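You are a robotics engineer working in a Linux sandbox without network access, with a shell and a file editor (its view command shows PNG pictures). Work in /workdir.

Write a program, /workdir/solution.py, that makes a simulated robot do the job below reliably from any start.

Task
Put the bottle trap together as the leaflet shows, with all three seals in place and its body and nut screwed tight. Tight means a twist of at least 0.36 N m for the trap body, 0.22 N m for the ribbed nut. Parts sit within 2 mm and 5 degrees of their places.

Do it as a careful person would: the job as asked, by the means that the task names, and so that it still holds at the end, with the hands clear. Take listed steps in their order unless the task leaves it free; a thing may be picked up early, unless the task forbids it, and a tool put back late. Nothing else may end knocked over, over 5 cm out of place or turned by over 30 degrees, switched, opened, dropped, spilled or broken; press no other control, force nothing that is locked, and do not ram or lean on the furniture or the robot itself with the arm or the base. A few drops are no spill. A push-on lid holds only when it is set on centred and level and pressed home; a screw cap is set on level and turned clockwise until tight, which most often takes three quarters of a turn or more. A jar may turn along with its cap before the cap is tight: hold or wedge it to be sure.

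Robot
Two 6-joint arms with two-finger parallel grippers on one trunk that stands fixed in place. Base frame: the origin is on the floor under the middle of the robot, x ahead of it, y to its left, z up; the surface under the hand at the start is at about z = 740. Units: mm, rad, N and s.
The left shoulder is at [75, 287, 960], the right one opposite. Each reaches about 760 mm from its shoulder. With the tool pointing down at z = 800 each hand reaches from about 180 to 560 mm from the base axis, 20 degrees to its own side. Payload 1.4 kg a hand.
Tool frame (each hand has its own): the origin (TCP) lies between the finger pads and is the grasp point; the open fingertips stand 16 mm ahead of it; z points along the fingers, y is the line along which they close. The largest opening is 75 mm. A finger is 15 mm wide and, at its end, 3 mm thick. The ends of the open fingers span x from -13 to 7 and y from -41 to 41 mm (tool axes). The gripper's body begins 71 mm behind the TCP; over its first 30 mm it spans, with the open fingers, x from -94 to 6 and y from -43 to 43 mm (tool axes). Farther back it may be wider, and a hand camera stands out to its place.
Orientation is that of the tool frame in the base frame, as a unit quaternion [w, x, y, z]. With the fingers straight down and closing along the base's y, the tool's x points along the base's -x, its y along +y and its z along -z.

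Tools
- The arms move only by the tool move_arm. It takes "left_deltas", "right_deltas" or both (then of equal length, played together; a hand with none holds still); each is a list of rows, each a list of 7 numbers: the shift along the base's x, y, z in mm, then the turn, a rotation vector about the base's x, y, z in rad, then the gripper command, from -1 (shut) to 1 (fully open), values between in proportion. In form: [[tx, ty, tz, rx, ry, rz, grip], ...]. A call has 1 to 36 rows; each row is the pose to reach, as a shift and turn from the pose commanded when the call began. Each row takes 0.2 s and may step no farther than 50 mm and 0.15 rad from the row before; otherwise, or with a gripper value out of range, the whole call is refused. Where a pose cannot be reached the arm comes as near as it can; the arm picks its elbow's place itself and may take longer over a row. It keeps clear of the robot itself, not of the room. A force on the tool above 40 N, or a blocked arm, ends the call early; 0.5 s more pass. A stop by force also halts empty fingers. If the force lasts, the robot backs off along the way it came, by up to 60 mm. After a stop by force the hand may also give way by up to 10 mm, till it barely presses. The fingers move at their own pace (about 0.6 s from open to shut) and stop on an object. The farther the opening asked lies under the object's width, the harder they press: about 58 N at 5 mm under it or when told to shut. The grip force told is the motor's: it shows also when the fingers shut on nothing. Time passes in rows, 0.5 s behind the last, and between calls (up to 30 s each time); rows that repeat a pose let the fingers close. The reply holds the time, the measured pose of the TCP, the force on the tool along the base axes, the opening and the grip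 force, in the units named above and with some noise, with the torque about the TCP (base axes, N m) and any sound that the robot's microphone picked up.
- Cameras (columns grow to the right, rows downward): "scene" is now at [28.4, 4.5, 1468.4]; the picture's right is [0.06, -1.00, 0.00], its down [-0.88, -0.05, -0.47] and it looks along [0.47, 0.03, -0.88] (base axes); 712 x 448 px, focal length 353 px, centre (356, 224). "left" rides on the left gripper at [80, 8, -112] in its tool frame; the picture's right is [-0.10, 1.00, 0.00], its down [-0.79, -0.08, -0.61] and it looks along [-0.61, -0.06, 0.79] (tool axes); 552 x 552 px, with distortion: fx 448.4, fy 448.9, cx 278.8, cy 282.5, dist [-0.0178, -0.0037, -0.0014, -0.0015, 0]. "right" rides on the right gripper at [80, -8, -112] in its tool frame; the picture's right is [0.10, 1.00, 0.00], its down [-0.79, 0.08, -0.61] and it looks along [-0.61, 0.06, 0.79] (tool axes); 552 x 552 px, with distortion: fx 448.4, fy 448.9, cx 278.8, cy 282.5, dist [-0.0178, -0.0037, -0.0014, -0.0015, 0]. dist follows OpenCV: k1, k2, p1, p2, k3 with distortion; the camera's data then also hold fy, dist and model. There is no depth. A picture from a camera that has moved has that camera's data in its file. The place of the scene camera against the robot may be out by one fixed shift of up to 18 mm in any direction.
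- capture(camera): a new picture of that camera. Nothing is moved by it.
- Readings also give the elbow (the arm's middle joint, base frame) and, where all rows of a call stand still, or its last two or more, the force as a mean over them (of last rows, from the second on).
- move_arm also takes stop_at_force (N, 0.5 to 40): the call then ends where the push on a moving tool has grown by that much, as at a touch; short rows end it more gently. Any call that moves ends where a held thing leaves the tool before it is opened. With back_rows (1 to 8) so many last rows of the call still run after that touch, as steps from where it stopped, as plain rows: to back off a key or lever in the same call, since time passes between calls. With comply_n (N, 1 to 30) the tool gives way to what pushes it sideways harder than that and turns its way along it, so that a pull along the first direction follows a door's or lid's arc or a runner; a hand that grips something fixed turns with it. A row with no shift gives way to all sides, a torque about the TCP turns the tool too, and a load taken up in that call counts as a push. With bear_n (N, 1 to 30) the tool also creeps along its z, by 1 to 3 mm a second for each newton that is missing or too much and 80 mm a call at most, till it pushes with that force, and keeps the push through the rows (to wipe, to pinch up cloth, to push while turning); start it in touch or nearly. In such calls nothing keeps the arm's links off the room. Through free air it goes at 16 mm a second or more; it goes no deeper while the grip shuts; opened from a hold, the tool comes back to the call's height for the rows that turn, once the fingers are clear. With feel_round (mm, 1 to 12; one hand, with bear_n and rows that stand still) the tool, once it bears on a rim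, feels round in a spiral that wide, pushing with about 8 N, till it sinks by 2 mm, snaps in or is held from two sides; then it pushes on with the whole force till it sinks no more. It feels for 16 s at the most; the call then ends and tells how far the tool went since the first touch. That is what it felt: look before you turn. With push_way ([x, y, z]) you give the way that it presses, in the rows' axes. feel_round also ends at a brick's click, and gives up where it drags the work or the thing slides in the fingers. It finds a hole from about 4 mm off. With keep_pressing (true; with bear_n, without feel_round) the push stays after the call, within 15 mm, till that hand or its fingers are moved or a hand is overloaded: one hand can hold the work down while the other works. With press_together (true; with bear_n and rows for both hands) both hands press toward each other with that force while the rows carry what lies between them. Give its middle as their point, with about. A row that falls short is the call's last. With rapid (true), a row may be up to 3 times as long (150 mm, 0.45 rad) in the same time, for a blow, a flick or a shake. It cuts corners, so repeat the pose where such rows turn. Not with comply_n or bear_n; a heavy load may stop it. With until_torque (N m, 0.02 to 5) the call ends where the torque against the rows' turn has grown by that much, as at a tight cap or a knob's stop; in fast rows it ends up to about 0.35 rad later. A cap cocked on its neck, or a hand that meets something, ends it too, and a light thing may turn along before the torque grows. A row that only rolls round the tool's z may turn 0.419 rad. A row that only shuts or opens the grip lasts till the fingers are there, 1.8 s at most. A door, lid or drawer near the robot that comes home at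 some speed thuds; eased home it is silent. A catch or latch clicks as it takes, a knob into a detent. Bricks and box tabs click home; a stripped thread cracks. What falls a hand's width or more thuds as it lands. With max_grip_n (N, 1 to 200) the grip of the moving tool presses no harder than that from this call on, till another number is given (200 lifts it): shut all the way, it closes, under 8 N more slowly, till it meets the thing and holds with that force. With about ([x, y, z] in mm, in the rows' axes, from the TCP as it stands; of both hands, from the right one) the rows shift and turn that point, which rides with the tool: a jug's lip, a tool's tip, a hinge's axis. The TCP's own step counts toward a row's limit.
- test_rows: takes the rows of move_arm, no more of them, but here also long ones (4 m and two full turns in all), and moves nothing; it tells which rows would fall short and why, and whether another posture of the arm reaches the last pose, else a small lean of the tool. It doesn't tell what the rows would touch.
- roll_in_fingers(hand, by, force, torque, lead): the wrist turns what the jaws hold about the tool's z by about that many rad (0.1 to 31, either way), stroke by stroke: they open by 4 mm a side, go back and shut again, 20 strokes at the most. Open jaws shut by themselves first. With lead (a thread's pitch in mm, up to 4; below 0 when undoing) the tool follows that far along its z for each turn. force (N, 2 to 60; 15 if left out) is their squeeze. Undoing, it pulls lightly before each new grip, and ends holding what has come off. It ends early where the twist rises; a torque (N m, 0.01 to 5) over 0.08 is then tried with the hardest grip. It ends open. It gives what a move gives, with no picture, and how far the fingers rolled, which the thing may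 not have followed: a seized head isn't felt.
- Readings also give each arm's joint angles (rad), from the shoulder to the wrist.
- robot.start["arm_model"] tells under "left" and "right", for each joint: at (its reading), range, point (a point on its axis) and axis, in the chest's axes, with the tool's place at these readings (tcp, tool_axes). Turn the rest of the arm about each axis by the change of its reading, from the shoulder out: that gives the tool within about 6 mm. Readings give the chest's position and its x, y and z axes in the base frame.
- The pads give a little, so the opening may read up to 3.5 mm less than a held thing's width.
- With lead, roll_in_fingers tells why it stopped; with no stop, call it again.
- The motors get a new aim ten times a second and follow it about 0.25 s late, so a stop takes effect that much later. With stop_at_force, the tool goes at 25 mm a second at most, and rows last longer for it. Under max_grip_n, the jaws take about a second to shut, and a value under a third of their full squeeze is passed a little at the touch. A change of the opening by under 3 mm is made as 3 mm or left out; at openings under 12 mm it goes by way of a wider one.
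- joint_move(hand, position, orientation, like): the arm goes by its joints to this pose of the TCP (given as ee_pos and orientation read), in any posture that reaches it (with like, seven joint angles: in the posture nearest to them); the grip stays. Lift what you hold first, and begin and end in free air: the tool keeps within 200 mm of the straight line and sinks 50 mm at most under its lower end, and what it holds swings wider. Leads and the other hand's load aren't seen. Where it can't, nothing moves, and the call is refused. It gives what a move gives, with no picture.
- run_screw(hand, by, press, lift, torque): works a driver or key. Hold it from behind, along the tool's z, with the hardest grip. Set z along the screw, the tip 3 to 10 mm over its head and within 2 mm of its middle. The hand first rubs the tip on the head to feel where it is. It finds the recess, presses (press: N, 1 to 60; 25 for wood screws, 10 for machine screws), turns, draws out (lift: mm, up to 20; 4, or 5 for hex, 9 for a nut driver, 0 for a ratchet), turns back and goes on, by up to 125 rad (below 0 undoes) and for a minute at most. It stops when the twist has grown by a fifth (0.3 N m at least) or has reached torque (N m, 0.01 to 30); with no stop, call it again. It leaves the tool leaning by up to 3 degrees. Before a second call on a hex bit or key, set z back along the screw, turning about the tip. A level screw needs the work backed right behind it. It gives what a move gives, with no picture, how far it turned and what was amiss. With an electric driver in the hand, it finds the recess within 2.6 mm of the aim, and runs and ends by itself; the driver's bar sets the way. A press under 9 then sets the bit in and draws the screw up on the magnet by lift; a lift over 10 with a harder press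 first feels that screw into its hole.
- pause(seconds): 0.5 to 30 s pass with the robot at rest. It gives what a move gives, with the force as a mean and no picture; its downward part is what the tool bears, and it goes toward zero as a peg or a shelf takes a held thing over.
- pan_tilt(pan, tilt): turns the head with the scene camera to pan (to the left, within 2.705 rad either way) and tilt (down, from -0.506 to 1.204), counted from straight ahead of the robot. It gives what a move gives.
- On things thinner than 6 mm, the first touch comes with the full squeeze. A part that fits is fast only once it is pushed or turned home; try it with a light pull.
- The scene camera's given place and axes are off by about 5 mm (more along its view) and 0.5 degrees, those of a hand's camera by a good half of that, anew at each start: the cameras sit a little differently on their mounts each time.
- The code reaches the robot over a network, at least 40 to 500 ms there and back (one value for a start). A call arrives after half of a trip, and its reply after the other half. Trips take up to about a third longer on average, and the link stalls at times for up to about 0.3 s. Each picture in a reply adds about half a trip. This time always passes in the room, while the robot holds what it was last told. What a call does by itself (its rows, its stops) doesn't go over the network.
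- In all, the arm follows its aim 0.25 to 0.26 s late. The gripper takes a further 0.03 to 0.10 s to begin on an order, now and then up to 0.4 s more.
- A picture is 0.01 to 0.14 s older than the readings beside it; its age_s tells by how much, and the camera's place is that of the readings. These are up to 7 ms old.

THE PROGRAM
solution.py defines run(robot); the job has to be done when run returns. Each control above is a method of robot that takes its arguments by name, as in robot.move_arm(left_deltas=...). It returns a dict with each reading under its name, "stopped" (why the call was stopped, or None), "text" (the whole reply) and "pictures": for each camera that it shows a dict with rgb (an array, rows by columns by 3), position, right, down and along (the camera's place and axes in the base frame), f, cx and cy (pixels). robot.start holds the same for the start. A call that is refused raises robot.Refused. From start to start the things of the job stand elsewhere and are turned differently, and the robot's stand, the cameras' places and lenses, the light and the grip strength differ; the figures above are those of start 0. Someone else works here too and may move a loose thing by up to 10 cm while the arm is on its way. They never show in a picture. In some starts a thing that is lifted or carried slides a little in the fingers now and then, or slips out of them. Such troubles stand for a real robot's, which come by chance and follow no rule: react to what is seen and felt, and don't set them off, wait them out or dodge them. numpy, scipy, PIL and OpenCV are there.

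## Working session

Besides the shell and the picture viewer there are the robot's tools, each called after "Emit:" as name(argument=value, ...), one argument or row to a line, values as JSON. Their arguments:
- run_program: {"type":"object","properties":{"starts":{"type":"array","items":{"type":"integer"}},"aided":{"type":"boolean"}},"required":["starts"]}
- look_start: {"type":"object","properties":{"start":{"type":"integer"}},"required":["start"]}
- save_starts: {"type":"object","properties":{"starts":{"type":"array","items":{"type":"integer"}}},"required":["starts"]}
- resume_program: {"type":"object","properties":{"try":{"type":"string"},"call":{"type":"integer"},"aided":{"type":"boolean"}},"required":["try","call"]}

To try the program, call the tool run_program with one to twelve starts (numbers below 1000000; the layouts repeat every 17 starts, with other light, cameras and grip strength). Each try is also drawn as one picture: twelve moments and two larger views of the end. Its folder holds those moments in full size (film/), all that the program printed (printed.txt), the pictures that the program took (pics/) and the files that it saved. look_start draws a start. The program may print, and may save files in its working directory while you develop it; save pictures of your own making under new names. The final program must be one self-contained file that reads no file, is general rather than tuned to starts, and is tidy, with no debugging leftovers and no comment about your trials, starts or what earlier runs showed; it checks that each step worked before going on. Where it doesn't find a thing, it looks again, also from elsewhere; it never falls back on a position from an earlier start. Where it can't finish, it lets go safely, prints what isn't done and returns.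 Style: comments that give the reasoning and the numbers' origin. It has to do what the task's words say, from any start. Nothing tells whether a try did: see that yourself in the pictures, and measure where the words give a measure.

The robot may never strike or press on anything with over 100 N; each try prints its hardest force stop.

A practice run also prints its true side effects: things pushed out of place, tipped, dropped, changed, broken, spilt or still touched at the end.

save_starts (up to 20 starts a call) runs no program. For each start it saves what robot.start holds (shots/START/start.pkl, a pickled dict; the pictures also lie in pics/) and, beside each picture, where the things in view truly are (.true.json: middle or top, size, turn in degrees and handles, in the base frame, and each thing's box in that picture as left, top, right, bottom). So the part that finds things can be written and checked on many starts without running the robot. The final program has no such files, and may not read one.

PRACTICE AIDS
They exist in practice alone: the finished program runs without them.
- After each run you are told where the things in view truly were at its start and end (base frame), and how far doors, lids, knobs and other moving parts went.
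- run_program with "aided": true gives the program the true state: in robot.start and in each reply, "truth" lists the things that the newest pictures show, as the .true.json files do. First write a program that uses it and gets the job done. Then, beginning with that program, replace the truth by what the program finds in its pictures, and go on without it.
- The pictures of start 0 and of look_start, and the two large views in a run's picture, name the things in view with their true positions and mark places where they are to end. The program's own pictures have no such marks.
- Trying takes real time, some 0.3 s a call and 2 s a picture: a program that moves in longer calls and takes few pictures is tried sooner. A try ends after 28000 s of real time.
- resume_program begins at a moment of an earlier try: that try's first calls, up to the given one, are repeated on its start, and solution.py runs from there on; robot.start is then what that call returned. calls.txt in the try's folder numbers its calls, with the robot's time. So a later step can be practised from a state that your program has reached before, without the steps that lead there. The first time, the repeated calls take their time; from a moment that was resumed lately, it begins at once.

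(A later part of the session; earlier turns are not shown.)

```bash
cd /workdir; ls; wc -l src/* dev/*; ls runs; ls runs/016_start13
```

```text
dev
pics
runs
shots
solution.py
src
start0
    92 src/a_head.py
   247 src/b_shapes.py
   205 src/c_vision.py
    84 src/d_arm.py
   191 src/e_world.py
   244 src/f_rig.py
   161 src/g_find.py
    87 src/h_hands.py
    33 dev/base0.py
    83 dev/base1.py
    44 dev/batch.pkl
    89 dev/batch.py
   148 dev/batch2.pkl
    20 dev/caminit.pkl
    80 dev/devlib.py
    24 dev/fake.py
   667 dev/kd.pkl
    17 dev/kin.py
    28 dev/kitfits.pkl
     3 dev/mk.sh
    35 dev/off.py
    10 dev/ov.py
     8 dev/rd.py
    23 dev/rp.py
    12 dev/t1.py
    18 dev/t10.py
    12 dev/t11.py
    16 dev/t12.py
    17 dev/t13.py
    14 dev/t14.py
     8 dev/t15.py
     9 dev/t16.py
    24 dev/t2.py
    28 dev/t3.py
    45 dev/t4.py
    14 dev/t5.py
    33 dev/t6.py
    11 dev/t7.py
    17 dev/t8.py
    14 dev/t9.py
    23 dev/vis0.py
     7 dev/x1.py
    79 dev/x2.py
    12 dev/x3.py
    28 dev/x4.py
    59 dev/xlib.py
  3123 total
002_start1
003_start3
004_start1
005_start12
006_start12
007_start1
008_start0
008_start1
008_start10
008_start11
008_start2
008_start3
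008_start4
008_start5
008_start6
008_start7
008_start8
008_start9
009_start1
009_start12
010_start12
010_start2
011_start12
011_start9
012_start12
012_start9
013_start12
013_start13
013_start4
013_start9
014_start12
014_start13
014_start4
014_start9
015_start12
015_start4
016_start13
calls.txt
cp088.pkl
cp099.pkl
film
film.png
log.txt
o065.jpg
o066.jpg
o069.jpg
o071.jpg
o075.jpg
o078.jpg
o079.jpg
o081.jpg
o082.jpg
o087.jpg
o088.jpg
o093.jpg
o094.jpg
o098.jpg
o099.jpg
pics
printed.txt
replies.pkl
solution.py
start.pkl
```

```bash
cd /workdir; cat src/a_head.py src/b_shapes.py
```

```text
"""Assemble the bottle trap."""
import copy

import cv2
import numpy as np
from scipy.spatial.transform import Rotation

# Units: mm, rad, N. A pose is a 4 x 4 matrix; a "nudge" is a shift and a rotation vector in its own axes.
X, Y, Z = np.eye(3)
DEG = np.pi / 180
TABLE = 740.0             # given by the task
BOARD_TOP = TABLE + 10.0  # the parts board is 10 mm thick


class Stuck(Exception):
    """A step cannot be done as planned."""


def turn(vector):
    return cv2.Rodrigues(np.asarray(vector, float))[0]


def turn_of(matrix):
    return cv2.Rodrigues(np.ascontiguousarray(matrix[:3, :3]))[0].ravel()


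def pose(shift=(0, 0, 0), rotation=np.eye(3)):
    result = np.eye(4)
    result[:3, :3], result[:3, 3] = rotation, shift
    return result


def inv(T):
    return pose(-T[:3, :3].T @ T[:3, 3], T[:3, :3].T)


def nudge(d):
    return pose(d[:3], turn(d[3:]))


def gap(A, B):
    """The nudge that takes pose A to pose B."""
    D = inv(A) @ B
    return np.r_[D[:3, 3], turn_of(D)]


def between(A, B, share):
    return A @ nudge(gap(A, B) * share)


def raised(T, height):
    return pose(height * Z) @ T


def adjoint(T):
    """Carries a nudge in T's own axes over to the axes that T is given in."""
    A = np.kron(np.eye(2), T[:3, :3])
    A[:3, 3:] = np.cross(T[:3, 3], T[:3, :3].T).T
    return A


def spread_of(shifts, degrees):
    """The covariance of a nudge with these standard deviations."""
    return np.diag(np.r_[np.broadcast_to(shifts, 3), np.broadcast_to(degrees, 3) * DEG] ** 2)


def moved(T, points):
    return points @ T[:3, :3].T + T[:3, 3]


def unit(v):
    return v / np.maximum(np.linalg.norm(v, axis=-1, keepdims=True), 1e-9)


def angle_between(a, b):
    return float(np.arccos(np.clip(unit(a) @ unit(b), -1, 1)))


def box_distance(points, low, high):
    """From points to a box; negative inside it."""
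    beyond = np.maximum(low - points, points - high)
    return np.sqrt(np.sum(np.maximum(beyond, 0) ** 2, axis=-1)) + np.minimum(beyond.max(axis=-1), 0)


def swing(a, b):
    """The smallest rotation that takes direction a to direction b."""
    axis = np.cross(a, b)
    if np.linalg.norm(axis) < 1e-9 and a @ b < 0:
        axis = np.cross(a, [0.6, 0.48, 0.64])
    return turn(unit(axis) * angle_between(a, b))


# ---------------------------------------------------------------------------------------------------------------
# Shapes. Each lists its edges as rows of (point, tangent, outward direction); an edge that is only a crease has
# no outward direction.

class Lathe:
    """A solid of revolution about z, from its closed (radius, height) outline, counter-clockwise."""

    def __init__(self, outline, frame=np.eye(4), smooth=False):
        self.frame, self.smooth = frame, smooth
        self.start = np.array(outline, float)
        self.run = np.roll(self.start, -1, axis=0) - self.start
        self.normal = unit(self.run[:, ::-1] * [1, -1])

    def distance(self, points):
        """From points to the surface."""
        points = moved(inv(self.frame), points)
        away = np.stack([np.hypot(points[..., 0], points[..., 1]), points[..., 2]], axis=-1)[..., None, :] - self.start
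        share = np.clip(np.sum(away * self.run, axis=-1) / np.sum(self.run ** 2, axis=-1), 0, 1)
        return np.sqrt(np.sum((away - share[..., None] * self.run) ** 2, axis=-1).min(axis=-1))

    def skin(self):
        """Points on the outer rims, which stand for the solid when it is carried."""
        rims = self.start[(self.normal[:, 0] > 0.5) | (np.roll(self.normal, 1, axis=0)[:, 0] > 0.5)]
        rims = rims[np.unique(np.round(rims[:, 1] / 12), return_index=True)[1]]
        rims = np.vstack([rims, rims.mean(axis=0)])
        a = np.arange(10) * np.pi / 5
        return moved(self.frame, np.vstack([np.c_[r * np.cos(a), r * np.sin(a), z + 0 * a] for r, z in rims]))

    def edges(self, eye, step):
        eye = moved(inv(self.frame), eye)
        away, bearing = np.hypot(eye[0], eye[1]), np.arctan2(eye[1], eye[0])
        rows = [np.zeros((0, 9))]
        for k, ((r, z), normal, run) in enumerate(zip(self.start, self.normal, self.run)):
            before = self.normal[k - 1]
            if r > 0:
                a = bearing + np.linspace(0, 2 * np.pi, int(2 * np.pi * r / step) + 4, endpoint=False)
                c, s = np.cos(a), np.sin(a)
                seen = [n[0] * (away * np.cos(a - bearing) - r) + n[1] * (eye[2] - z) > 0 for n in (before, normal)]
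                rim = seen[0] != seen[1]
                crease = seen[0] & seen[1] & (before @ normal < 0.8) & (not self.smooth)
                out = unit(before + normal)
                rows.append(np.c_[r * c, r * s, z + 0 * a, -s, c, 0 * a,
                                  np.c_[out[0] * c, out[0] * s, out[1] + 0 * a] * rim[:, None]][rim | crease])
            # The two lines where the cone of this segment turns away from the eye.
            limb = (normal[0] * r + normal[1] * (z - eye[2])) / (normal[0] * away + 1e-9)
            count = int(np.hypot(*run) / step + 0.5)
            if abs(limb) < 1 and normal[0] > 0.1 and count:
                along = [r, z] + (np.arange(count)[:, None] + 0.5) / count * run
                for a in bearing + np.array([1, -1]) * np.arccos(limb):
                    spin = np.array([[np.cos(a), np.sin(a), 0], [0, 0, 1]])
                    rows.append(np.c_[along @ spin, np.tile(np.r_[unit(run) @ spin, normal @ spin], (count, 1))])
        rows = np.vstack(rows).reshape(-1, 3, 3) @ self.frame[:3, :3].T
        rows[:, 0] += self.frame[:3, 3]
        return rows

    def cuts(self, starts, ends):
        """Which of the segments from starts to ends pass through the surface."""
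        P = moved(inv(self.frame), starts)
        D = moved(inv(self.frame), ends) - P
        (r0, z0), (dr, dz) = self.start.T, self.run.T
        # On a cone dz * radius = u + v t, which squared is a quadratic in t.
        u, v = dz * r0 + dr * (P[:, 2:] - z0), dr * D[:, 2:]
        flat = [np.sum(a[:, :2] * b[:, :2], axis=1, keepdims=True) for a, b in ((D, D), (P, D), (P, P))]
        a, b, c = dz ** 2 * flat[0] - v * v, dz ** 2 * flat[1] - u * v, dz ** 2 * flat[2] - u * u
        root = np.sqrt(np.maximum(b * b - a * c, 0))
        hit = np.zeros(len(P), bool)
        for sign in (1, -1):
            t = (-b + sign * root) / np.where(np.abs(a) > 1e-9, a, 1e-9)
            r = np.sqrt(np.maximum((flat[0] * t + 2 * flat[1]) * t + flat[2], 0)) - r0
            z = P[:, 2:] + t * D[:, 2:] - z0
            share = (r * dr + z * dz) / (dr * dr + dz * dz)
            on_cone = np.abs(r * self.normal[:, 0] + z * self.normal[:, 1]) < 0.01
            hit |= (on_cone & (t > 0) & (t < 1) & (share >= 0) & (share <= 1)).any(axis=1)
        return hit


def line_edges(corners, outward, step):
    """Edge rows along a polyline."""
    rows = []
    for a, b in zip(corners[:-1], corners[1:]):
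        a, b = np.array(a, float), np.array(b, float)
        count = max(1, int(np.linalg.norm(b - a) / step))
        rows += [[a + (b - a) * (k + 0.5) / count, unit(b - a), outward] for k in range(count)]
    return np.array(rows, float)


class Part:
    """A rigid thing made of lathes. Its origin lies on its axis at half height; z points up when it is fitted."""

    def __init__(self, paint, *lathes):
        self.paint, self.lathes = paint, lathes
        self.radius, self.half = lathes[0].start.max(axis=0)
        self.reach = max(np.linalg.norm(lathe.start, axis=1).max() for lathe in lathes)
        self.skin = np.vstack([lathe.skin() for lathe in lathes])

    def distance(self, points):
        return np.min([lathe.distance(points) for lathe in self.lathes], axis=0)

    def cuts(self, starts, ends):
        return np.any([lathe.cuts(starts, ends) for lathe in self.lathes], axis=0)

    def edges(self, eye, step):
        """The edges that the eye sees, and the paint to look for at each."""
        rows = np.vstack([lathe.edges(eye, step) for lathe in self.lathes])
        sight = unit(eye - rows[:, 0])
        clear = rows[:, 0] + 0.3 * rows[:, 2] + 0.5 * sight
        seen = ~self.cuts(clear, eye[None])
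        if self.paint != "plain":  # colour changes only where something else lies behind the edge
            seen &= rows[:, 2].any(axis=1) & ~self.cuts(clear, clear - 150 * sight)
        return rows[seen], np.full(seen.sum(), self.paint)


class Board:
    """The parts board with its rails and pegs; origin in the middle of its top, x along its length."""
    HALF = np.array([280.2, 135.2])
    CORNER = 15.0
    # Rails: middle x, middle y, half length; each is 4.6 mm wide and 9 mm high.
    RAILS = [(-130.0, -50.0, 34.0), (-100.0, -50.0, 34.0), (95.5, -50.0, 23.5), (114.5, -50.0, 23.5),
             (185.0, -50.0, 24.0), (205.0, -50.0, 24.0)]
    PEGS = [(-110.2, 64.2), (204.7, 49.7)]
    PEG = [(0, 0), (11.6, 0), (11.6, 13.7), (0, 13.7)]

    def __init__(self):
        self.pegs = [Lathe(self.PEG, pose([x, y, 0])) for x, y in self.PEGS]

    def fittings_distance(self, points):
        rails = [box_distance(points, (x - 2.3, y - half, 0), (x + 2.3, y + half, 9)) for x, y, half in self.RAILS]
        return np.min(rails + [peg.distance(points) for peg in self.pegs], axis=0)

    def distance(self, points):
        return np.minimum(box_distance(points, np.r_[-self.HALF, -20], np.r_[self.HALF, 0]),
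                          self.fittings_distance(points))

    def edges(self, eye, step):
        sides = []
        for out, along in ((X, Y), (-X, Y), (Y, X), (-Y, X)):
            middle = out * np.r_[self.HALF, 0]
            end = along * (np.r_[self.HALF, 0] - self.CORNER)
            # The edges are rounded: the wood ends near the foot of a side that faces the eye, else near its top.
            middle = middle - (7.6 if (eye - middle) @ out > 0 else 1.5) * Z
            sides.append(line_edges([middle - end, middle + end], out, 4.0))
        fittings = [peg.edges(eye, 2.5) for peg in self.pegs]
        fittings = [rows[rows[:, 2].any(axis=1) & (rows[:, 0, 2] > 5)] for rows in fittings]
        for x, y, half in self.RAILS:
            for side in (1, -1):
                flank = x + 2.3 * side
                fittings.append(line_edges([(flank, y - half, 8.8), (flank, y + half, 8.8)], side * X, 4.0))
                fittings.append(line_edges([(x - 1, y + half * side, 8.8), (x + 1, y + half * side, 8.8)], side * Y, 1.0))
        sides, fittings = np.vstack(sides), np.vstack(fittings)
        return np.vstack([sides, fittings]), np.array(["wood"] * len(sides) + ["light"] * len(fittings))


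class Leaflet:
    """The A3 sheet, leaning back on its stand; origin on the table under the middle of its foot."""
    WIDTH, LENGTH = 420.0, 297.0
    UP = np.array([0, np.sin(28 * DEG), np.cos(28 * DEG)])

    def distance(self, points):
        sheet = np.stack([points[..., 0], points @ np.cross(self.UP, X), points @ self.UP], axis=-1)
        return box_distance(sheet, (-self.WIDTH / 2, 0, -50), (self.WIDTH / 2, 100, self.LENGTH))

    def edges(self, eye, step):
        a, b = (side * self.WIDTH / 2 * X + 2 * Z for side in (-1, 1))
        up = self.LENGTH * self.UP
        rows = np.vstack([line_edges(ends, out, 8.0) for ends, out in
                          (([a, b], -self.UP), ([a + up, b + up], self.UP), ([a, a + up], -X), ([b, b + up], X))])
        return rows, np.full(len(rows), "light")


class Fingers:
    """The outline of both fingers as the hand's own camera sees it, in tool axes."""
    # (x, distance outward from the pad, z), triangulated from pictures at several openings.
    PAD_SIDE = [(6, 0.1, 14.2), (-5.5, 0.1, 13.9), (-15.7, 0.2, 2.2), (-26.5, 0.8, -9.5), (-36.2, 1.4, -21.7)]
    BACK_SIDE = [(6.5, 2.7, 14.2), (6.7, 4.1, 7.2), (6.8, 5.4, -0.8), (7.1, 7.4, -11.8), (7.3, 12, -24.8),
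                 (7.6, 17.2, -38.8)]

    def __init__(self, opening):
        self.opening = opening

    def place(self, points, side):
        return (np.array(points, float) + Y * self.opening / 2) * [1, side, 1]

    def edges(self, eye, step):
        rows = []
        for side in (1, -1):
            rows.append(line_edges(self.place(self.PAD_SIDE, side), -side * Y, 1.5))
            rows.append(line_edges(self.place(self.BACK_SIDE, side), side * Y, 1.5))
            rows.append(line_edges(self.place([(6.5, 0.8, 14.7), (6.5, 2.0, 14.7)], side), Z, 0.3))
        rows = np.vstack(rows)
        return rows, np.full(len(rows), "black")

    def corners(self):
        """Sets of points whose hulls cover each finger, in two pieces, and the carriage behind them."""
        tip = self.PAD_SIDE[:4] + self.BACK_SIDE[:4] + [(7, 0, -12), (-27, 6, -11), (-6, 2.7, 14.5)]
        root = [(x, y, z) for z, back, thick in ((-10, -28, 7.4), (-36, -48, 17), (-50, -93, 28), (-66, -93, 28))
                for x in (back, 7.5) for y in (1, thick)]
        carriage = [(x, y, z) for x in (-94, -2) for y in (-60, 60) for z in (-61, -95)]
        return [self.place(piece, side) for piece in (tip, root) for side in (1, -1)] + [np.array(carriage, float)]


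class Group:
    """Shapes at fixed poses to each other, fitted as one."""

    def __init__(self, members):
        self.members = members
        self.solids = [(shape, T) for shape, T in members if isinstance(shape, Part)]
        self.reach = max(shape.reach + np.linalg.norm(T[:3, 3]) for shape, T in self.solids)

    def cuts(self, starts, ends, but=None):
        return np.any([shape.cuts(moved(inv(T), starts), moved(inv(T), ends))
                       for shape, T in self.solids if shape is not but] + [np.zeros(len(starts), bool)], axis=0)

    def edges(self, eye, step):
        found = []
        for shape, T in self.members:
            rows, paints = shape.edges(moved(inv(T), eye), step)
            rows = rows @ T[:3, :3].T
            rows[:, 0] += T[:3, 3]
            seen = ~self.cuts(rows[:, 0] + 0.7 * unit(eye - rows[:, 0]), eye[None], but=shape)
            found.append((rows[seen], paints[seen]))
        return tuple(np.concatenate(column) for column in zip(*found))


def ring_outline(radius, half_width, half_height):
    a = np.linspace(0, 2 * np.pi, 16, endpoint=False)
    return np.c_[radius + half_width * np.cos(a), half_height * np.sin(a)]


# Outlines measured in close-up pictures of the parts.
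PARTS = {
    "cup": Part("plain", Lathe([(0, -27), (25, -27), (27.4, -23), (28, 12), (30, 12), (30, 15.7), (26.2, 15.7),
                                (26.2, 26.8), (23.3, 26.8), (23.3, -24), (0, -24)])),
    "seal": Part("black", Lathe(ring_outline(28.35, 1.7, 1.7), smooth=True)),
    "body": Part("plain",
                 Lathe([(27.4, -41), (29.3, -41), (29.9, -32), (27.6, -25), (27.6, 21.3), (22.3, 27), (22.3, 41.2),
                        (20.5, 41.2), (20.5, 22), (25.1, 20), (25.1, -27.5), (27.4, -27.5)]),
                 Lathe([(17, 22), (17, 40), (20.5, 40), (20.5, 55.8), (14.5, 55.8), (14.5, 22)],
                       pose([0, 0, -2.5], turn(Y * np.pi / 2)))),
    "tube": Part("plain", Lathe([(13.5, -48.4), (15.9, -48.4), (15.9, 36.5), (18.8, 36.5), (18.8, 48.3), (16.8, 48.3),
                                 (16.8, 38), (13.5, 38)])),
    "cone": Part("red", Lathe([(16.5, -3.8), (18.5, -3.8), (22, 0.8), (22, 3.7), (16.5, 3.7)])),
    "nut": Part("plain", Lathe([(23.2, -9.3), (26.5, -9.3), (26.2, 9.1), (17, 9.1), (17, 6.5), (23.2, 6.5)])),
    "pipe": Part("plain", Lathe([(13.3, -41.4), (15.9, -41.4), (15.9, 31.5), (24, 31.5), (24, 41.3), (21.4, 41.3),
                                 (21.4, 35.2), (13.3, 35.2)])),
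    "washer": Part("blue", Lathe(ring_outline(17.1, 3.3, 2.25), smooth=True)),
}
BOARD, LEAFLET = Board(), Leaflet()
```

```bash
cd /workdir; cat src/c_vision.py
```

```text
# ---------------------------------------------------------------------------------------------------------------
# Fitting a shape's edges to a picture.

class Picture:
    """A picture without lens distortion, with the layers in which each paint stands out."""
    BINS = 8  # edge directions per half turn

    def __init__(self, data):
        self.f, self.centre = data["f"], np.array([data["cx"], data["cy"]]) - 0.5
        rgb = data["rgb"].astype(np.float32)
        if "dist" in data:
            given = np.array([[self.f, 0, self.centre[0]], [0, data["fy"], self.centre[1]], [0, 0, 1]])
            ideal = np.array([[self.f, 0, self.centre[0]], [0, self.f, self.centre[1]], [0, 0, 1]])
            maps = cv2.initUndistortRectifyMap(given, np.array(data["dist"]), None, ideal, rgb.shape[1::-1],
                                               cv2.CV_32FC1)
            rgb = cv2.remap(rgb, *maps, cv2.INTER_CUBIC, borderMode=cv2.BORDER_REPLICATE)
        self.rgb = np.maximum(cv2.GaussianBlur(rgb, (0, 0), 0.7), 0)
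        self.size = np.array(rgb.shape[1::-1])
        self.free = np.zeros(rgb.shape[:2], np.uint8)
        self.free[6:-6, 6:-6] = 1
        self.slopes, self.maps, self.small = {}, {}, None

    def coarse(self):
        """A copy at half size, in which edges are found from farther off."""
        if self.small is None:
            self.small = copy.copy(self)
            self.small.f, self.small.centre, self.small.size = self.f / 2, self.centre / 2 - 0.25, self.size // 2
            self.small.rgb = cv2.resize(self.rgb, tuple(self.small.size), interpolation=cv2.INTER_AREA)
            self.small.free, self.small.slopes, self.small.maps = self.free[::2, ::2], {}, {}
        return self.small

    def project(self, points):
        return self.f * points[..., :2] / np.maximum(points[..., 2:], 1.0) + self.centre

    def cover(self, points, margin):
        """Leave out what the hull of these points (camera axes) hides, and a margin in pixels round it."""
        points = points[points[:, 2] > 5]
        if len(points) > 2:
            hull = cv2.convexHull(np.clip(self.project(points), -9000, 9000).round().astype(np.int32))
            cv2.fillConvexPoly(self.free, hull, 0)
            cv2.polylines(self.free, [hull], True, 0, 2 * margin)

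    def shows(self, pixels):
        u, v = np.moveaxis(np.clip(pixels.round(), 0, self.size - 1).astype(int), -1, 0)
        return self.free[v, u] > 0

    def slope(self, paint):
        """The gradient that points into a thing of this paint, relative to the brightness there, and the size
        at which it counts half: three times the picture's grain, and no less than a step of about 4 %."""
        if paint not in self.slopes:
            r, g, b = np.moveaxis(self.rgb, -1, 0)
            grey = (r + 2 * g + b) / 4
            level = cv2.GaussianBlur(grey, (0, 0), 2.0) + 25
            layers = {"plain": [grey, r - b], "black": [-r], "light": [g], "red": [r - 1.5 * g], "blue": [b - r],
                      "wood": [np.log((r + 8) / (b + 8)) * 100]}[paint]
            slopes = [np.dstack([cv2.Sobel(layer, cv2.CV_32F, 1 - k, k) / 8 for k in (0, 1)]) for layer in layers]
            slope = slopes[0]
            if len(slopes) > 1:  # add a change of colour to one of brightness, whichever way they point
                slope = slope + slopes[1] * np.sign(np.sum(slope * slopes[1], axis=2, keepdims=True)) * 0.7
            slope = slope / (100 if paint == "wood" else level[..., None])
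            least = {"plain": 0.012, "black": 0.04, "light": 0.025, "red": 0.04, "blue": 0.04, "wood": 0.05}[paint]
            self.slopes[paint] = slope, max(least, 3 * float(np.median(np.abs(slope[::5, ::5]))))
        return self.slopes[paint]

    def edge_map(self, paint):
        """Per direction, how clearly an edge runs within about 2 pixels, less what is usual round there."""
        if paint not in self.maps:
            slope, half = self.slope(paint)
            size = np.hypot(slope[..., 0], slope[..., 1])
            clear = size ** 2 / (size ** 2 + (1.5 * half) ** 2)
            layers = []
            for a in np.arange(self.BINS if paint == "plain" else 2 * self.BINS) * np.pi / self.BINS:
                facing = (slope @ np.float32([np.cos(a), np.sin(a)])) / (size + 1e-6)
                facing = np.abs(facing) if paint == "plain" else facing
                layer = clear * np.clip((facing - 0.88) / 0.09, 0, 1)
                layer = cv2.GaussianBlur(cv2.dilate(cv2.blur(layer, (2, 2)), np.ones((3, 3))), (0, 0), 1.2)
                layers.append((layer - 0.6 * cv2.blur(layer, (21, 21))) * self.free)
            self.maps[paint] = np.array(layers * (2 if paint == "plain" else 1))
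        return self.maps[paint]

    def support(self, pixels, inward, paints):
        """The edge map's value for each edge point; pixels may have further axes in front."""
        u, v = np.moveaxis(np.clip(pixels.round(), 0, self.size - 1).astype(int), -1, 0)
        bins = np.round(np.arctan2(inward[..., 1], inward[..., 0]) * self.BINS / np.pi).astype(int) % (2 * self.BINS)
        result = np.zeros(u.shape, np.float32)
        for paint in set(paints):
            mine = paints == paint
            result[..., mine] = self.edge_map(paint)[bins[..., mine], v[..., mine], u[..., mine]]
        return result

    def peaks(self, pixels, inward, paints, reach):
        """Offsets along each normal at which an edge of the same direction crosses it, and how clear they are."""
        offsets = np.arange(-reach - 1, reach + 2, 1.0)
        along = inward[:, ::-1] * [1, -1]
        clear = np.zeros((len(pixels), len(offsets)))
        for paint in set(paints):
            mine = paints == paint
            slope, half = self.slope(paint)
            across = sideways = 0
            for shift in (-1.5, 0, 1.5):
                at = ((pixels + shift * along)[mine, None] + offsets[:, None] * inward[mine, None]).astype(np.float32)
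                found = cv2.remap(slope, at[..., 0], at[..., 1], cv2.INTER_LINEAR)
                normal = np.sum(found * inward[mine, None], axis=2)
                across = across + (np.abs(normal) if paint == "plain" else normal) / 3
                sideways = sideways + np.abs(np.sum(found * along[mine, None], axis=2)) / 3
            clear[mine] = np.where(across > 1.5 * sideways, across, 0) / half
        before, here, after = clear[:, :-2], clear[:, 1:-1], clear[:, 2:]
        fine = 0.5 * (before - after) / np.minimum(before - 2 * here + after, -1e-6)
        weight = np.where((here > before) & (here >= after), here ** 2 / (here ** 2 + 1), 0)
        best = np.argsort(-weight, axis=1)[:, :4]
        return (np.take_along_axis(offsets[1:-1] + np.clip(fine, -0.5, 0.5), best, axis=1),
                np.take_along_axis(weight, best, axis=1))


class Outline:
    """A shape's visible edges in a picture at pose T (camera axes), and how they move when T is nudged."""

    def __init__(self, picture, shape, T, blockers=(), cropped=True):
        eye = inv(T)[:3, 3]
        rows, paints = shape.edges(eye, max(1.0, 4 * np.linalg.norm(eye) / picture.f))
        self.whole = len(rows)
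        points = moved(T, rows[:, 0])
        keep = points[:, 2] > 30
        if cropped:
            keep &= picture.shows(picture.project(points))
        for other, place in blockers:
            nearest = np.linalg.norm(np.cross(unit(points), place[:3, 3]), axis=1)
            test = keep & (nearest < other.reach)
            if test.any():
                keep[test] = ~other.cuts(moved(inv(place), points[test] - 0.7 * unit(points[test])), inv(place)[None, :3, 3])
        self.rows, self.paints, points = rows[keep], paints[keep], points[keep]
        self.pixels = picture.project(points)
        lens = np.zeros((len(points), 2, 3))
        lens[:, 0, 0] = lens[:, 1, 1] = 1
        lens[:, :, 2] = -points[:, :2] / points[:, 2:]
        lens = (lens * picture.f / points[:, 2:, None]) @ T[:3, :3]
        self.flow = np.concatenate([lens, np.cross(self.rows[:, :1], lens)], axis=2)
        tangent, outward = (np.einsum("nij,nj->ni", lens, self.rows[:, k]) for k in (1, 2))
        self.inward = unit(tangent[:, ::-1] * [1, -1])
        self.inward[np.sum(self.inward * outward, axis=1) > 0] *= -1
        self.rate = np.einsum("ni,nij->nj", self.inward, self.flow)


class Fit:
    """A shape's pose in camera axes, fitted to the picture from a start, under a Gaussian prior."""
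    PIXEL_NOISE = 0.8  # of one edge point; twice what is seen, because neighbours err alike

    def __init__(self, picture, shape, start, prior, spread, blockers=(), rounds=(6, 4, 3)):
        self.pose, self.quality, self.count, self.share = start, 0.0, 0, 0.0
        self.info, self.pull, self.surprise = np.zeros((6, 6)), np.zeros(6), 0.0
        prior_info = np.linalg.inv(spread)
        for reach in rounds:
            outline = Outline(picture, shape, self.pose, blockers)
            self.count, self.share = len(outline.pixels), len(outline.pixels) / max(outline.whole, 1)
            if self.count < 12:
                self.quality = 0.0
                return
            offsets, clear = picture.peaks(outline.pixels, outline.inward, outline.paints, reach)
            home, d = gap(self.pose, prior), np.zeros(6)
            # Soft assignment of edges, with a tolerance that shrinks; 0.15 stands for "no edge here".
            for tolerance in np.geomspace(reach / 2, 0.8, 8):
                belief = clear * np.exp(-0.5 * ((offsets - (outline.rate @ d)[:, None]) / tolerance) ** 2)
                total = belief.sum(axis=1)
                target, weight = np.sum(belief * offsets, axis=1) / (total + 1e-9), total / (total + 0.15)
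                weighted = outline.rate.T * weight / max(self.PIXEL_NOISE, tolerance) ** 2
                self.info = weighted @ outline.rate
                d = np.linalg.solve(self.info + prior_info, weighted @ target + prior_info @ home)
            self.pull = weighted @ (target - outline.rate @ d)
            self.pose = self.pose @ nudge(d)
            self.quality = float(belief.max(axis=1).mean())
            self.outline, self.miss, self.weight = outline, target - outline.rate @ d, weight
        home = gap(self.pose, prior)
        self.surprise = float(home @ prior_info @ home)


def match(picture, shape, prior, spread, blockers=()):
    """The best Fit within a prior. Where that leaves the edges several pixels of play, poses drawn from it are
    first tried against the edge maps, and the best ones bred, so that the fit starts at the right edges."""
    outline = Outline(picture, shape, prior, blockers)
    starts = [prior]
    if len(outline.pixels) >= 12:
        few = slice(None, None, len(outline.pixels) // 150 + 1)
        flow, root = outline.flow[few], np.linalg.cholesky(spread)
        play = np.sqrt(np.mean(np.sum((flow @ root) ** 2, axis=(1, 2))))
        if play > 1.5:
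            random = np.random.default_rng(0)
            draws = 1.3 * random.standard_normal((int(np.clip(12 * play ** 2, 400, 8000)), 6))
            for scatter in (6, 3, 1.5, 0):
                pixels = outline.pixels[few] + np.moveaxis(flow @ root @ draws.T, 2, 0)
                score = picture.support(pixels, outline.inward[few], outline.paints[few]).mean(axis=1)
                draws = draws[np.argsort(0.004 * np.sum(draws ** 2, axis=1) - score)[:40]]
                if scatter:
                    children = np.repeat(draws, 20, axis=0)
                    draws = np.vstack([draws, children + min(0.7, scatter / play) * random.standard_normal(children.shape)])
            chosen = [np.zeros(6)]
            for draw in draws:
                apart = [np.sqrt(np.mean((outline.rate @ root @ (draw - other)) ** 2)) for other in chosen]
                if min(apart) > 2 and len(chosen) < 4:
                    chosen.append(draw)
            starts = [prior @ nudge(root @ draw) for draw in chosen]
    fits = [Fit(picture, shape, start, prior, spread, blockers) for start in starts]
    most = max(fit.count for fit in fits) + 1
    return max(fits, key=lambda fit: fit.quality * np.sqrt(fit.count / most) - 0.003 * fit.surprise)
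```

```bash
cd /workdir; cat src/d_arm.py src/e_world.py
```

```text
# ---------------------------------------------------------------------------------------------------------------
# The arms' kinematics.

DOWN = np.diag([-1.0, 1.0, -1.0])  # fingers straight down, closing along the base's y
JOINTS = [0, 1, 3, 4, 5, 6]        # the readings list seven joints; the third does not exist


class Kinematics:
    """A turret, three parallel pitch joints, and two wrist joints whose axes meet in a hub."""
    SQUARE = np.array([0, 0, 1, 1, 1, 0]) * np.pi / 2  # here all axes lie along the base's and the tool is DOWN

    def __init__(self, model, chest):
        self.range = np.array(model["range"])[JOINTS]
        self.at, self.points = np.array(model["at"])[JOINTS], np.array(model["point"])[JOINTS] + chest
        self.axes, self.tool = unit(np.array(model["axis"])[JOINTS]), pose(np.add(model["tcp"], chest))
        tool, points, axes = self.forward(self.SQUARE)
        # Keep the model in its square posture, without the rounding errors that would spoil the inverse.
        self.at, self.points, self.axes, self.tool = self.SQUARE, points, axes.round(), pose(tool[:3, 3], DOWN)
        self.points[:, 1] = self.tool[1, 3] = points[:, 1].mean()
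        self.points[5, 2] = points[4, 2]
        self.signs = self.axes.sum(axis=1)

    def forward(self, q):
        """Tool poses, joint points and joint axes for joint angles (..., 6)."""
        change = (np.asarray(q) - self.at)[..., None, None]
        cross = np.cross(np.eye(3), self.axes[:, None])
        turns = np.eye(3) + np.sin(change) * cross + (1 - np.cos(change)) * (cross @ cross)
        links = np.zeros(turns.shape[:-2] + (4, 4))
        links[..., :3, :3], links[..., 3, 3] = turns, 1
        links[..., :3, 3] = self.points - (turns @ self.points[..., None])[..., 0]
        for k in range(1, 6):
            links[..., k, :, :] = links[..., k - 1, :, :] @ links[..., k, :, :]
        points = (links[..., :3, :3] @ self.points[..., None])[..., 0] + links[..., :3, 3]
        return links[..., 5, :, :] @ self.tool, points, (links[..., :3, :3] @ self.axes[..., None])[..., 0]

    def inverse(self, T):
        """Joint angles (elbow up) for tool poses (..., 4, 4); out of reach, the elbow is beyond its range."""
        turret, shoulder, elbow, wrist, _, hub = self.points
        R = T[..., :3, :3] @ DOWN
        out = T[..., :3, 3] + R @ (hub - self.tool[:3, 3]) - turret
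        yaw = np.arctan2(out[..., 1], out[..., 0])
        c, s = np.cos(yaw)[..., None], np.sin(yaw)[..., None]
        ahead, aside = c * R[..., 0, :] + s * R[..., 1, :], c * R[..., 1, :] - s * R[..., 0, :]
        pitch = np.arctan2(ahead[..., 2], R[..., 2, 2])
        lean, roll = -np.arcsin(np.clip(aside[..., 2], -1, 1)), np.arctan2(aside[..., 0], aside[..., 1])
        # In the arm's plane a vector is the complex number z + ix, and a pitch turns it by that angle.
        upper, fore, neck, start = (v[2] + 1j * v[0] for v in (elbow - shoulder, wrist - elbow, wrist - hub,
                                                               shoulder - turret))
        span = out[..., 2] + 1j * np.hypot(out[..., 0], out[..., 1]) + neck * np.exp(1j * pitch) - start
        bend = np.arccos(np.clip((abs(span) ** 2 - abs(upper) ** 2 - abs(fore) ** 2) / (2 * abs(upper * fore)), -1, 1))
        second = bend - np.angle(fore / upper)
        first = np.angle(span / (upper + fore * np.exp(1j * second)))
        q = self.SQUARE + self.signs * np.stack([yaw, first, second, pitch - first - second, lean, roll], axis=-1)
        q[..., 2] = np.where(bend > 0, q[..., 2], -1)
        return q

    def leeway(self, q):
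        """How far the joints are from their ends, a stretched elbow and an aligned wrist; negative beyond them."""
        low, high = self.range.T + [[0, 0, 0.45, 0, 0.35, 0], [0, 0, 0, 0, -0.35, 0]]
        return np.minimum(q - low, high - q).min(axis=-1)

    def jacobian(self, q):
        """The tool's shift and turn (base axes) per turn of each joint."""
        tool, points, axes = self.forward(q)
        return np.concatenate([np.cross(axes, tool[..., None, :3, 3] - points), axes], axis=-1).swapaxes(-1, -2)

    def weight(self, q):
        """Roughly the torque (N m) of the arm's weight on each joint: 15 N at the elbow, 10 at wrist and hand."""
        tool, points, axes = self.forward(q)
        masses = [(points[..., 2, :], [0, 15, 0, 0, 0, 0]), (points[..., 3, :], [0, 10, 10, 0, 0, 0]),
                  (points[..., 5, :] + 60 * tool[..., :3, 2], [0, 10, 10, 10, 10, 0])]
        return sum(np.sum(np.cross(at[..., None, :] - points, -Z) * axes, axis=-1) * load for at, load in masses) / 1000


def gripper_balls(opening):
    """Balls (x, y, z, radius) in tool axes that fill the fingers, the gripper's body and the camera."""
    rows = [(14.5, 1.5, (-5.5, 0, 5.5)), (7, 2.2, (-11, -3, 5)), (-3, 3, (-20, -8, 4)), (-13, 4, (-27, -12, 3)),
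            (-25, 6, (-34, -16, 1)), (-38, 9, (-42, -22, -2)), (-54, 14, (-35, -7)), (-58, 10, (-84, -60))]
    fingers = [(x, side * (opening / 2 + r), z, r) for side in (1, -1) for z, r, xs in rows for x in xs]
    body = [(x, y, -82, 22) for x in (-72, -44, -16) for y in (-28, 0, 28)] + [(-44, 0, z, 33) for z in (-110, -140)]
    camera = [(x, 0, -125, 14) for x in (5, 30, 55)] + [(86, 0, -120, 27)]
    return np.array(fingers + body + camera, float)


# ---------------------------------------------------------------------------------------------------------------
# Where everything truly is. The arms' readings are off by degrees, so one Kalman filter learns the errors of the
# joints and of the cameras' mounts together with the places of the things, from every picture that is taken.

class Filter:
    SIZE = 160

    def __init__(self):
        self.cov, self.used, self.members = np.zeros((self.SIZE, self.SIZE)), 0, []

    def enrol(self, member, spread):
        slot = slice(self.used, self.used + len(spread))
        self.used, self.cov[slot, slot] = slot.stop, spread
        self.members.append(member)
        return slot

    def relative(self, frame, reference):
        """The frame's pose in the reference's axes, and its nudge per error of the state."""
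        T = inv(reference.pose()) @ frame.pose()
        return T, frame.rate() - adjoint(inv(T)) @ reference.rate()

    def expect(self, frame, reference):
        T, rate = self.relative(frame, reference)
        return T, rate @ self.cov @ rate.T

    def observe(self, frame, reference, seen, info, pull=0, floor=0):
        """Take in that the frame is at pose seen in the reference's axes, with this information matrix."""
        T, rate = self.relative(frame, reference)
        shared = self.cov @ rate.T
        gain = shared @ np.linalg.inv(np.eye(6) + info @ (rate @ shared + floor))
        change = gain @ (info @ gap(T, seen) + pull)
        self.cov -= gain @ info @ shared.T
        self.cov = (self.cov + self.cov.T) / 2
        for member in self.members:
            member.correct(change[member.slot])


class Ground:
    """The base frame."""

    def pose(self):
        return np.eye(4)

    def rate(self):
        return np.zeros((6, Filter.SIZE))


GROUND = Ground()


class Frame:
    """A pose in a parent's axes, whose error is part of the filter's state."""

    def __init__(self, world, parent, local, spread):
        self.world, self.parent, self.local = world, parent, local
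        self.slot = world.enrol(self, spread)

    def pose(self):
        return self.parent.pose() @ self.local

    def rate(self):
        rate = adjoint(inv(self.local)) @ self.parent.rate()
        rate[:, self.slot] += np.eye(6)
        return rate

    def correct(self, change):
        self.local = self.local @ nudge(change)

    def doubt(self, spread):
        self.world.cov[self.slot, self.slot] += spread

    def reset(self, parent, local, spread):
        """Forget what was known."""
        self.parent, self.local = parent, local
        self.world.cov[self.slot] = self.world.cov[:, self.slot] = 0
        self.doubt(spread)

    def hang(self, parent, spread):
        """From now on it moves with another parent; it may have shifted by spread in the change."""
        change = np.eye(Filter.SIZE)
        self.local, change[self.slot] = self.world.relative(self, parent)
        self.parent, self.world.cov = parent, change @ self.world.cov @ change.T
        self.doubt(spread)


class Thing(Frame):
    def __init__(self, world, name, shape):
        super().__init__(world, GROUND, np.eye(4), np.zeros((6, 6)))
        self.name, self.shape, self.known = name, shape, False

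    def root(self):
        """The thing that this one is built on."""
        return self.parent.root() if isinstance(self.parent, Thing) else self


class Hand:
    """An arm as the frame of its tool: true joint angle = reading + offset + drift + play + sag."""
    # Sizes in degrees, from fits to pictures of the board: fixed offsets, errors that change slowly with the
    # posture, backlash, and sag per N m.
    OFFSET, DRIFT, PLAY = (1.0, 1.0, 1.0, 2.0, 2.5, 3.5), (0.1, 0.1, 0.1, 0.2, 0.2, 0.2), (0.05, 0.04, 0.05, 0.1, 0.1, 0.1)
    SAG = (0, 0.1, 0.15, 0.7, 0.7, 0)
    STIFFNESS = np.array([80.0, 80, 80, 10, 10, 10])  # of the motors' control, N m per rad, measured by pressing
    FRICTION = np.array([0.03, 0.28, 0.15, 0.1, 0.08, 0.1]) * DEG  # how far a joint trails its aim, from step tests

    def __init__(self, world, name, start):
        self.world, self.name, self.side = world, name, 1 if name == "left" else -1
        self.kin = Kinematics(start["arm_model"][name], np.array(start["chest position"]))
        self.shoulder = pose(self.kin.points[1])
        self.base = Frame(world, GROUND, self.shoulder, spread_of(6, 1.0))
        self.errors = np.zeros(24)
        self.sigmas = np.r_[self.OFFSET, self.DRIFT, self.PLAY, self.SAG] * DEG
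        self.slot = world.enrol(self, np.diag(self.sigmas ** 2))
        self.q = self.angles(start)
        self.aim, self.grip, self.load = self.q, 1.0, None
        self.way, self.trim = np.zeros(6), np.zeros(6)  # which way each joint last turned; what its aim lacks
        self.read(start)
        # The camera's given place is off by about 2.5 mm and 0.3 degrees, as the task says.
        self.eye = Frame(world, self, inv(self.kin.forward(self.q)[0]) @ camera_pose(start["pictures"][name]),
                         spread_of(2.7, 0.25))

    def angles(self, reply):
        """The joint angles behind the tool's pose, which is read more finely than they are."""
        w, x, y, z = reply[self.name + "_orientation"]
        return self.kin.inverse(pose(reply[self.name + "_ee_pos"], Rotation.from_quat([x, y, z, w]).as_matrix()))

    def read(self, reply):
        q = self.angles(reply)
        # A move lets part of the drift and the play be forgotten, over some 0.5 rad and 1 degree.
        way = np.maximum(np.abs(q - self.q) - 0.1 * DEG, 0)
        keep = np.ones(Filter.SIZE)
        keep[self.slot][6:18] = np.exp(-np.r_[np.full(6, np.linalg.norm(way) / 0.5), way / DEG])
        self.world.cov *= np.outer(keep, keep)
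        self.world.cov[self.slot, self.slot] += np.diag(self.sigmas ** 2 * (1 - keep[self.slot] ** 2))
        self.errors *= keep[self.slot]
        self.q, self.opening = q, reply[self.name + "_grip_width"]
        self.force = np.array(reply.get(self.name + "_mean force", reply[self.name + "_ft_force"]))
        self.moment = np.array(reply[self.name + "_moment"])
        self.tool = None

    def correct(self, change):
        self.errors, self.tool = self.errors + change, None

    def bias(self, q):
        return self.errors[:18].reshape(3, 6).sum(axis=0) + self.errors[18:] * self.kin.weight(q)

    def pose(self):
        if self.tool is None:
            self.tool = self.poses(self.q)
        return self.tool

    def poses(self, q):
        """The tool's true poses at these readings."""
        return self.base.pose() @ inv(self.shoulder) @ self.kin.forward(q + self.bias(q))[0]

    def solve(self, T):
        """The readings at which the tool truly has these poses."""
        q = self.kin.inverse(self.shoulder @ inv(self.base.pose()) @ T)
        return q - self.bias(q)

    def rate(self):
        q = self.q + self.bias(self.q)
        rate = adjoint(inv(self.pose()) @ self.base.pose()) @ self.base.rate()
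        joints = np.kron(np.eye(2), self.kin.forward(q)[0][:3, :3].T) @ self.kin.jacobian(q)
        rate[:, self.slot] += np.hstack([joints] * 3 + [joints * self.kin.weight(q)])
        return rate

    def balls(self, q, opening, cargo=np.zeros((0, 3))):
        """Centres (..., n, 3) and radii of balls that fill the gripper, the links and what the hand carries."""
        tool, points, _ = self.kin.forward(q + self.bias(q))
        own = np.vstack([np.c_[cargo, np.zeros(len(cargo))], gripper_balls(opening)])
        elbow, wrist, motor, hub = (points[..., k, None, :] for k in (2, 3, 4, 5))
        share = np.linspace(0, 1, 6)[:, None]
        centres = [own[:, :3] @ tool[..., :3, :3].swapaxes(-1, -2) + tool[..., None, :3, 3], hub, motor,
                   wrist + share * (elbow - wrist)]
        radii = np.r_[own[:, 3], 38, 42, 48, 45, 45, 48, 55, 60]
        return moved(self.base.pose() @ inv(self.shoulder), np.concatenate(centres, axis=-2)), radii

    def hulls(self):
        """Sets of points whose hulls cover the arm as it stands."""
        centres, radii = self.balls(self.q, self.opening)
        centres, radii = np.vstack([centres, self.shoulder[:3, 3]]), np.r_[radii, 50]
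        cube = unit(np.array(np.meshgrid(*[(-1, 0, 1)] * 3), float).reshape(3, -1).T)
        chains = [(-15, -14, -9), (-13, -11), (-10,), (-9, -8, -7), (-7, -2), (-2, -1)]
        return ([moved(self.pose(), points) for points in Fingers(self.opening).corners()],
                [np.vstack([centres[k] + radii[k] * cube for k in chain]) for chain in chains])


def camera_pose(data):
    return pose(data["position"], Rotation.from_matrix(np.c_[data["right"], data["down"], data["along"]]).as_matrix())
```

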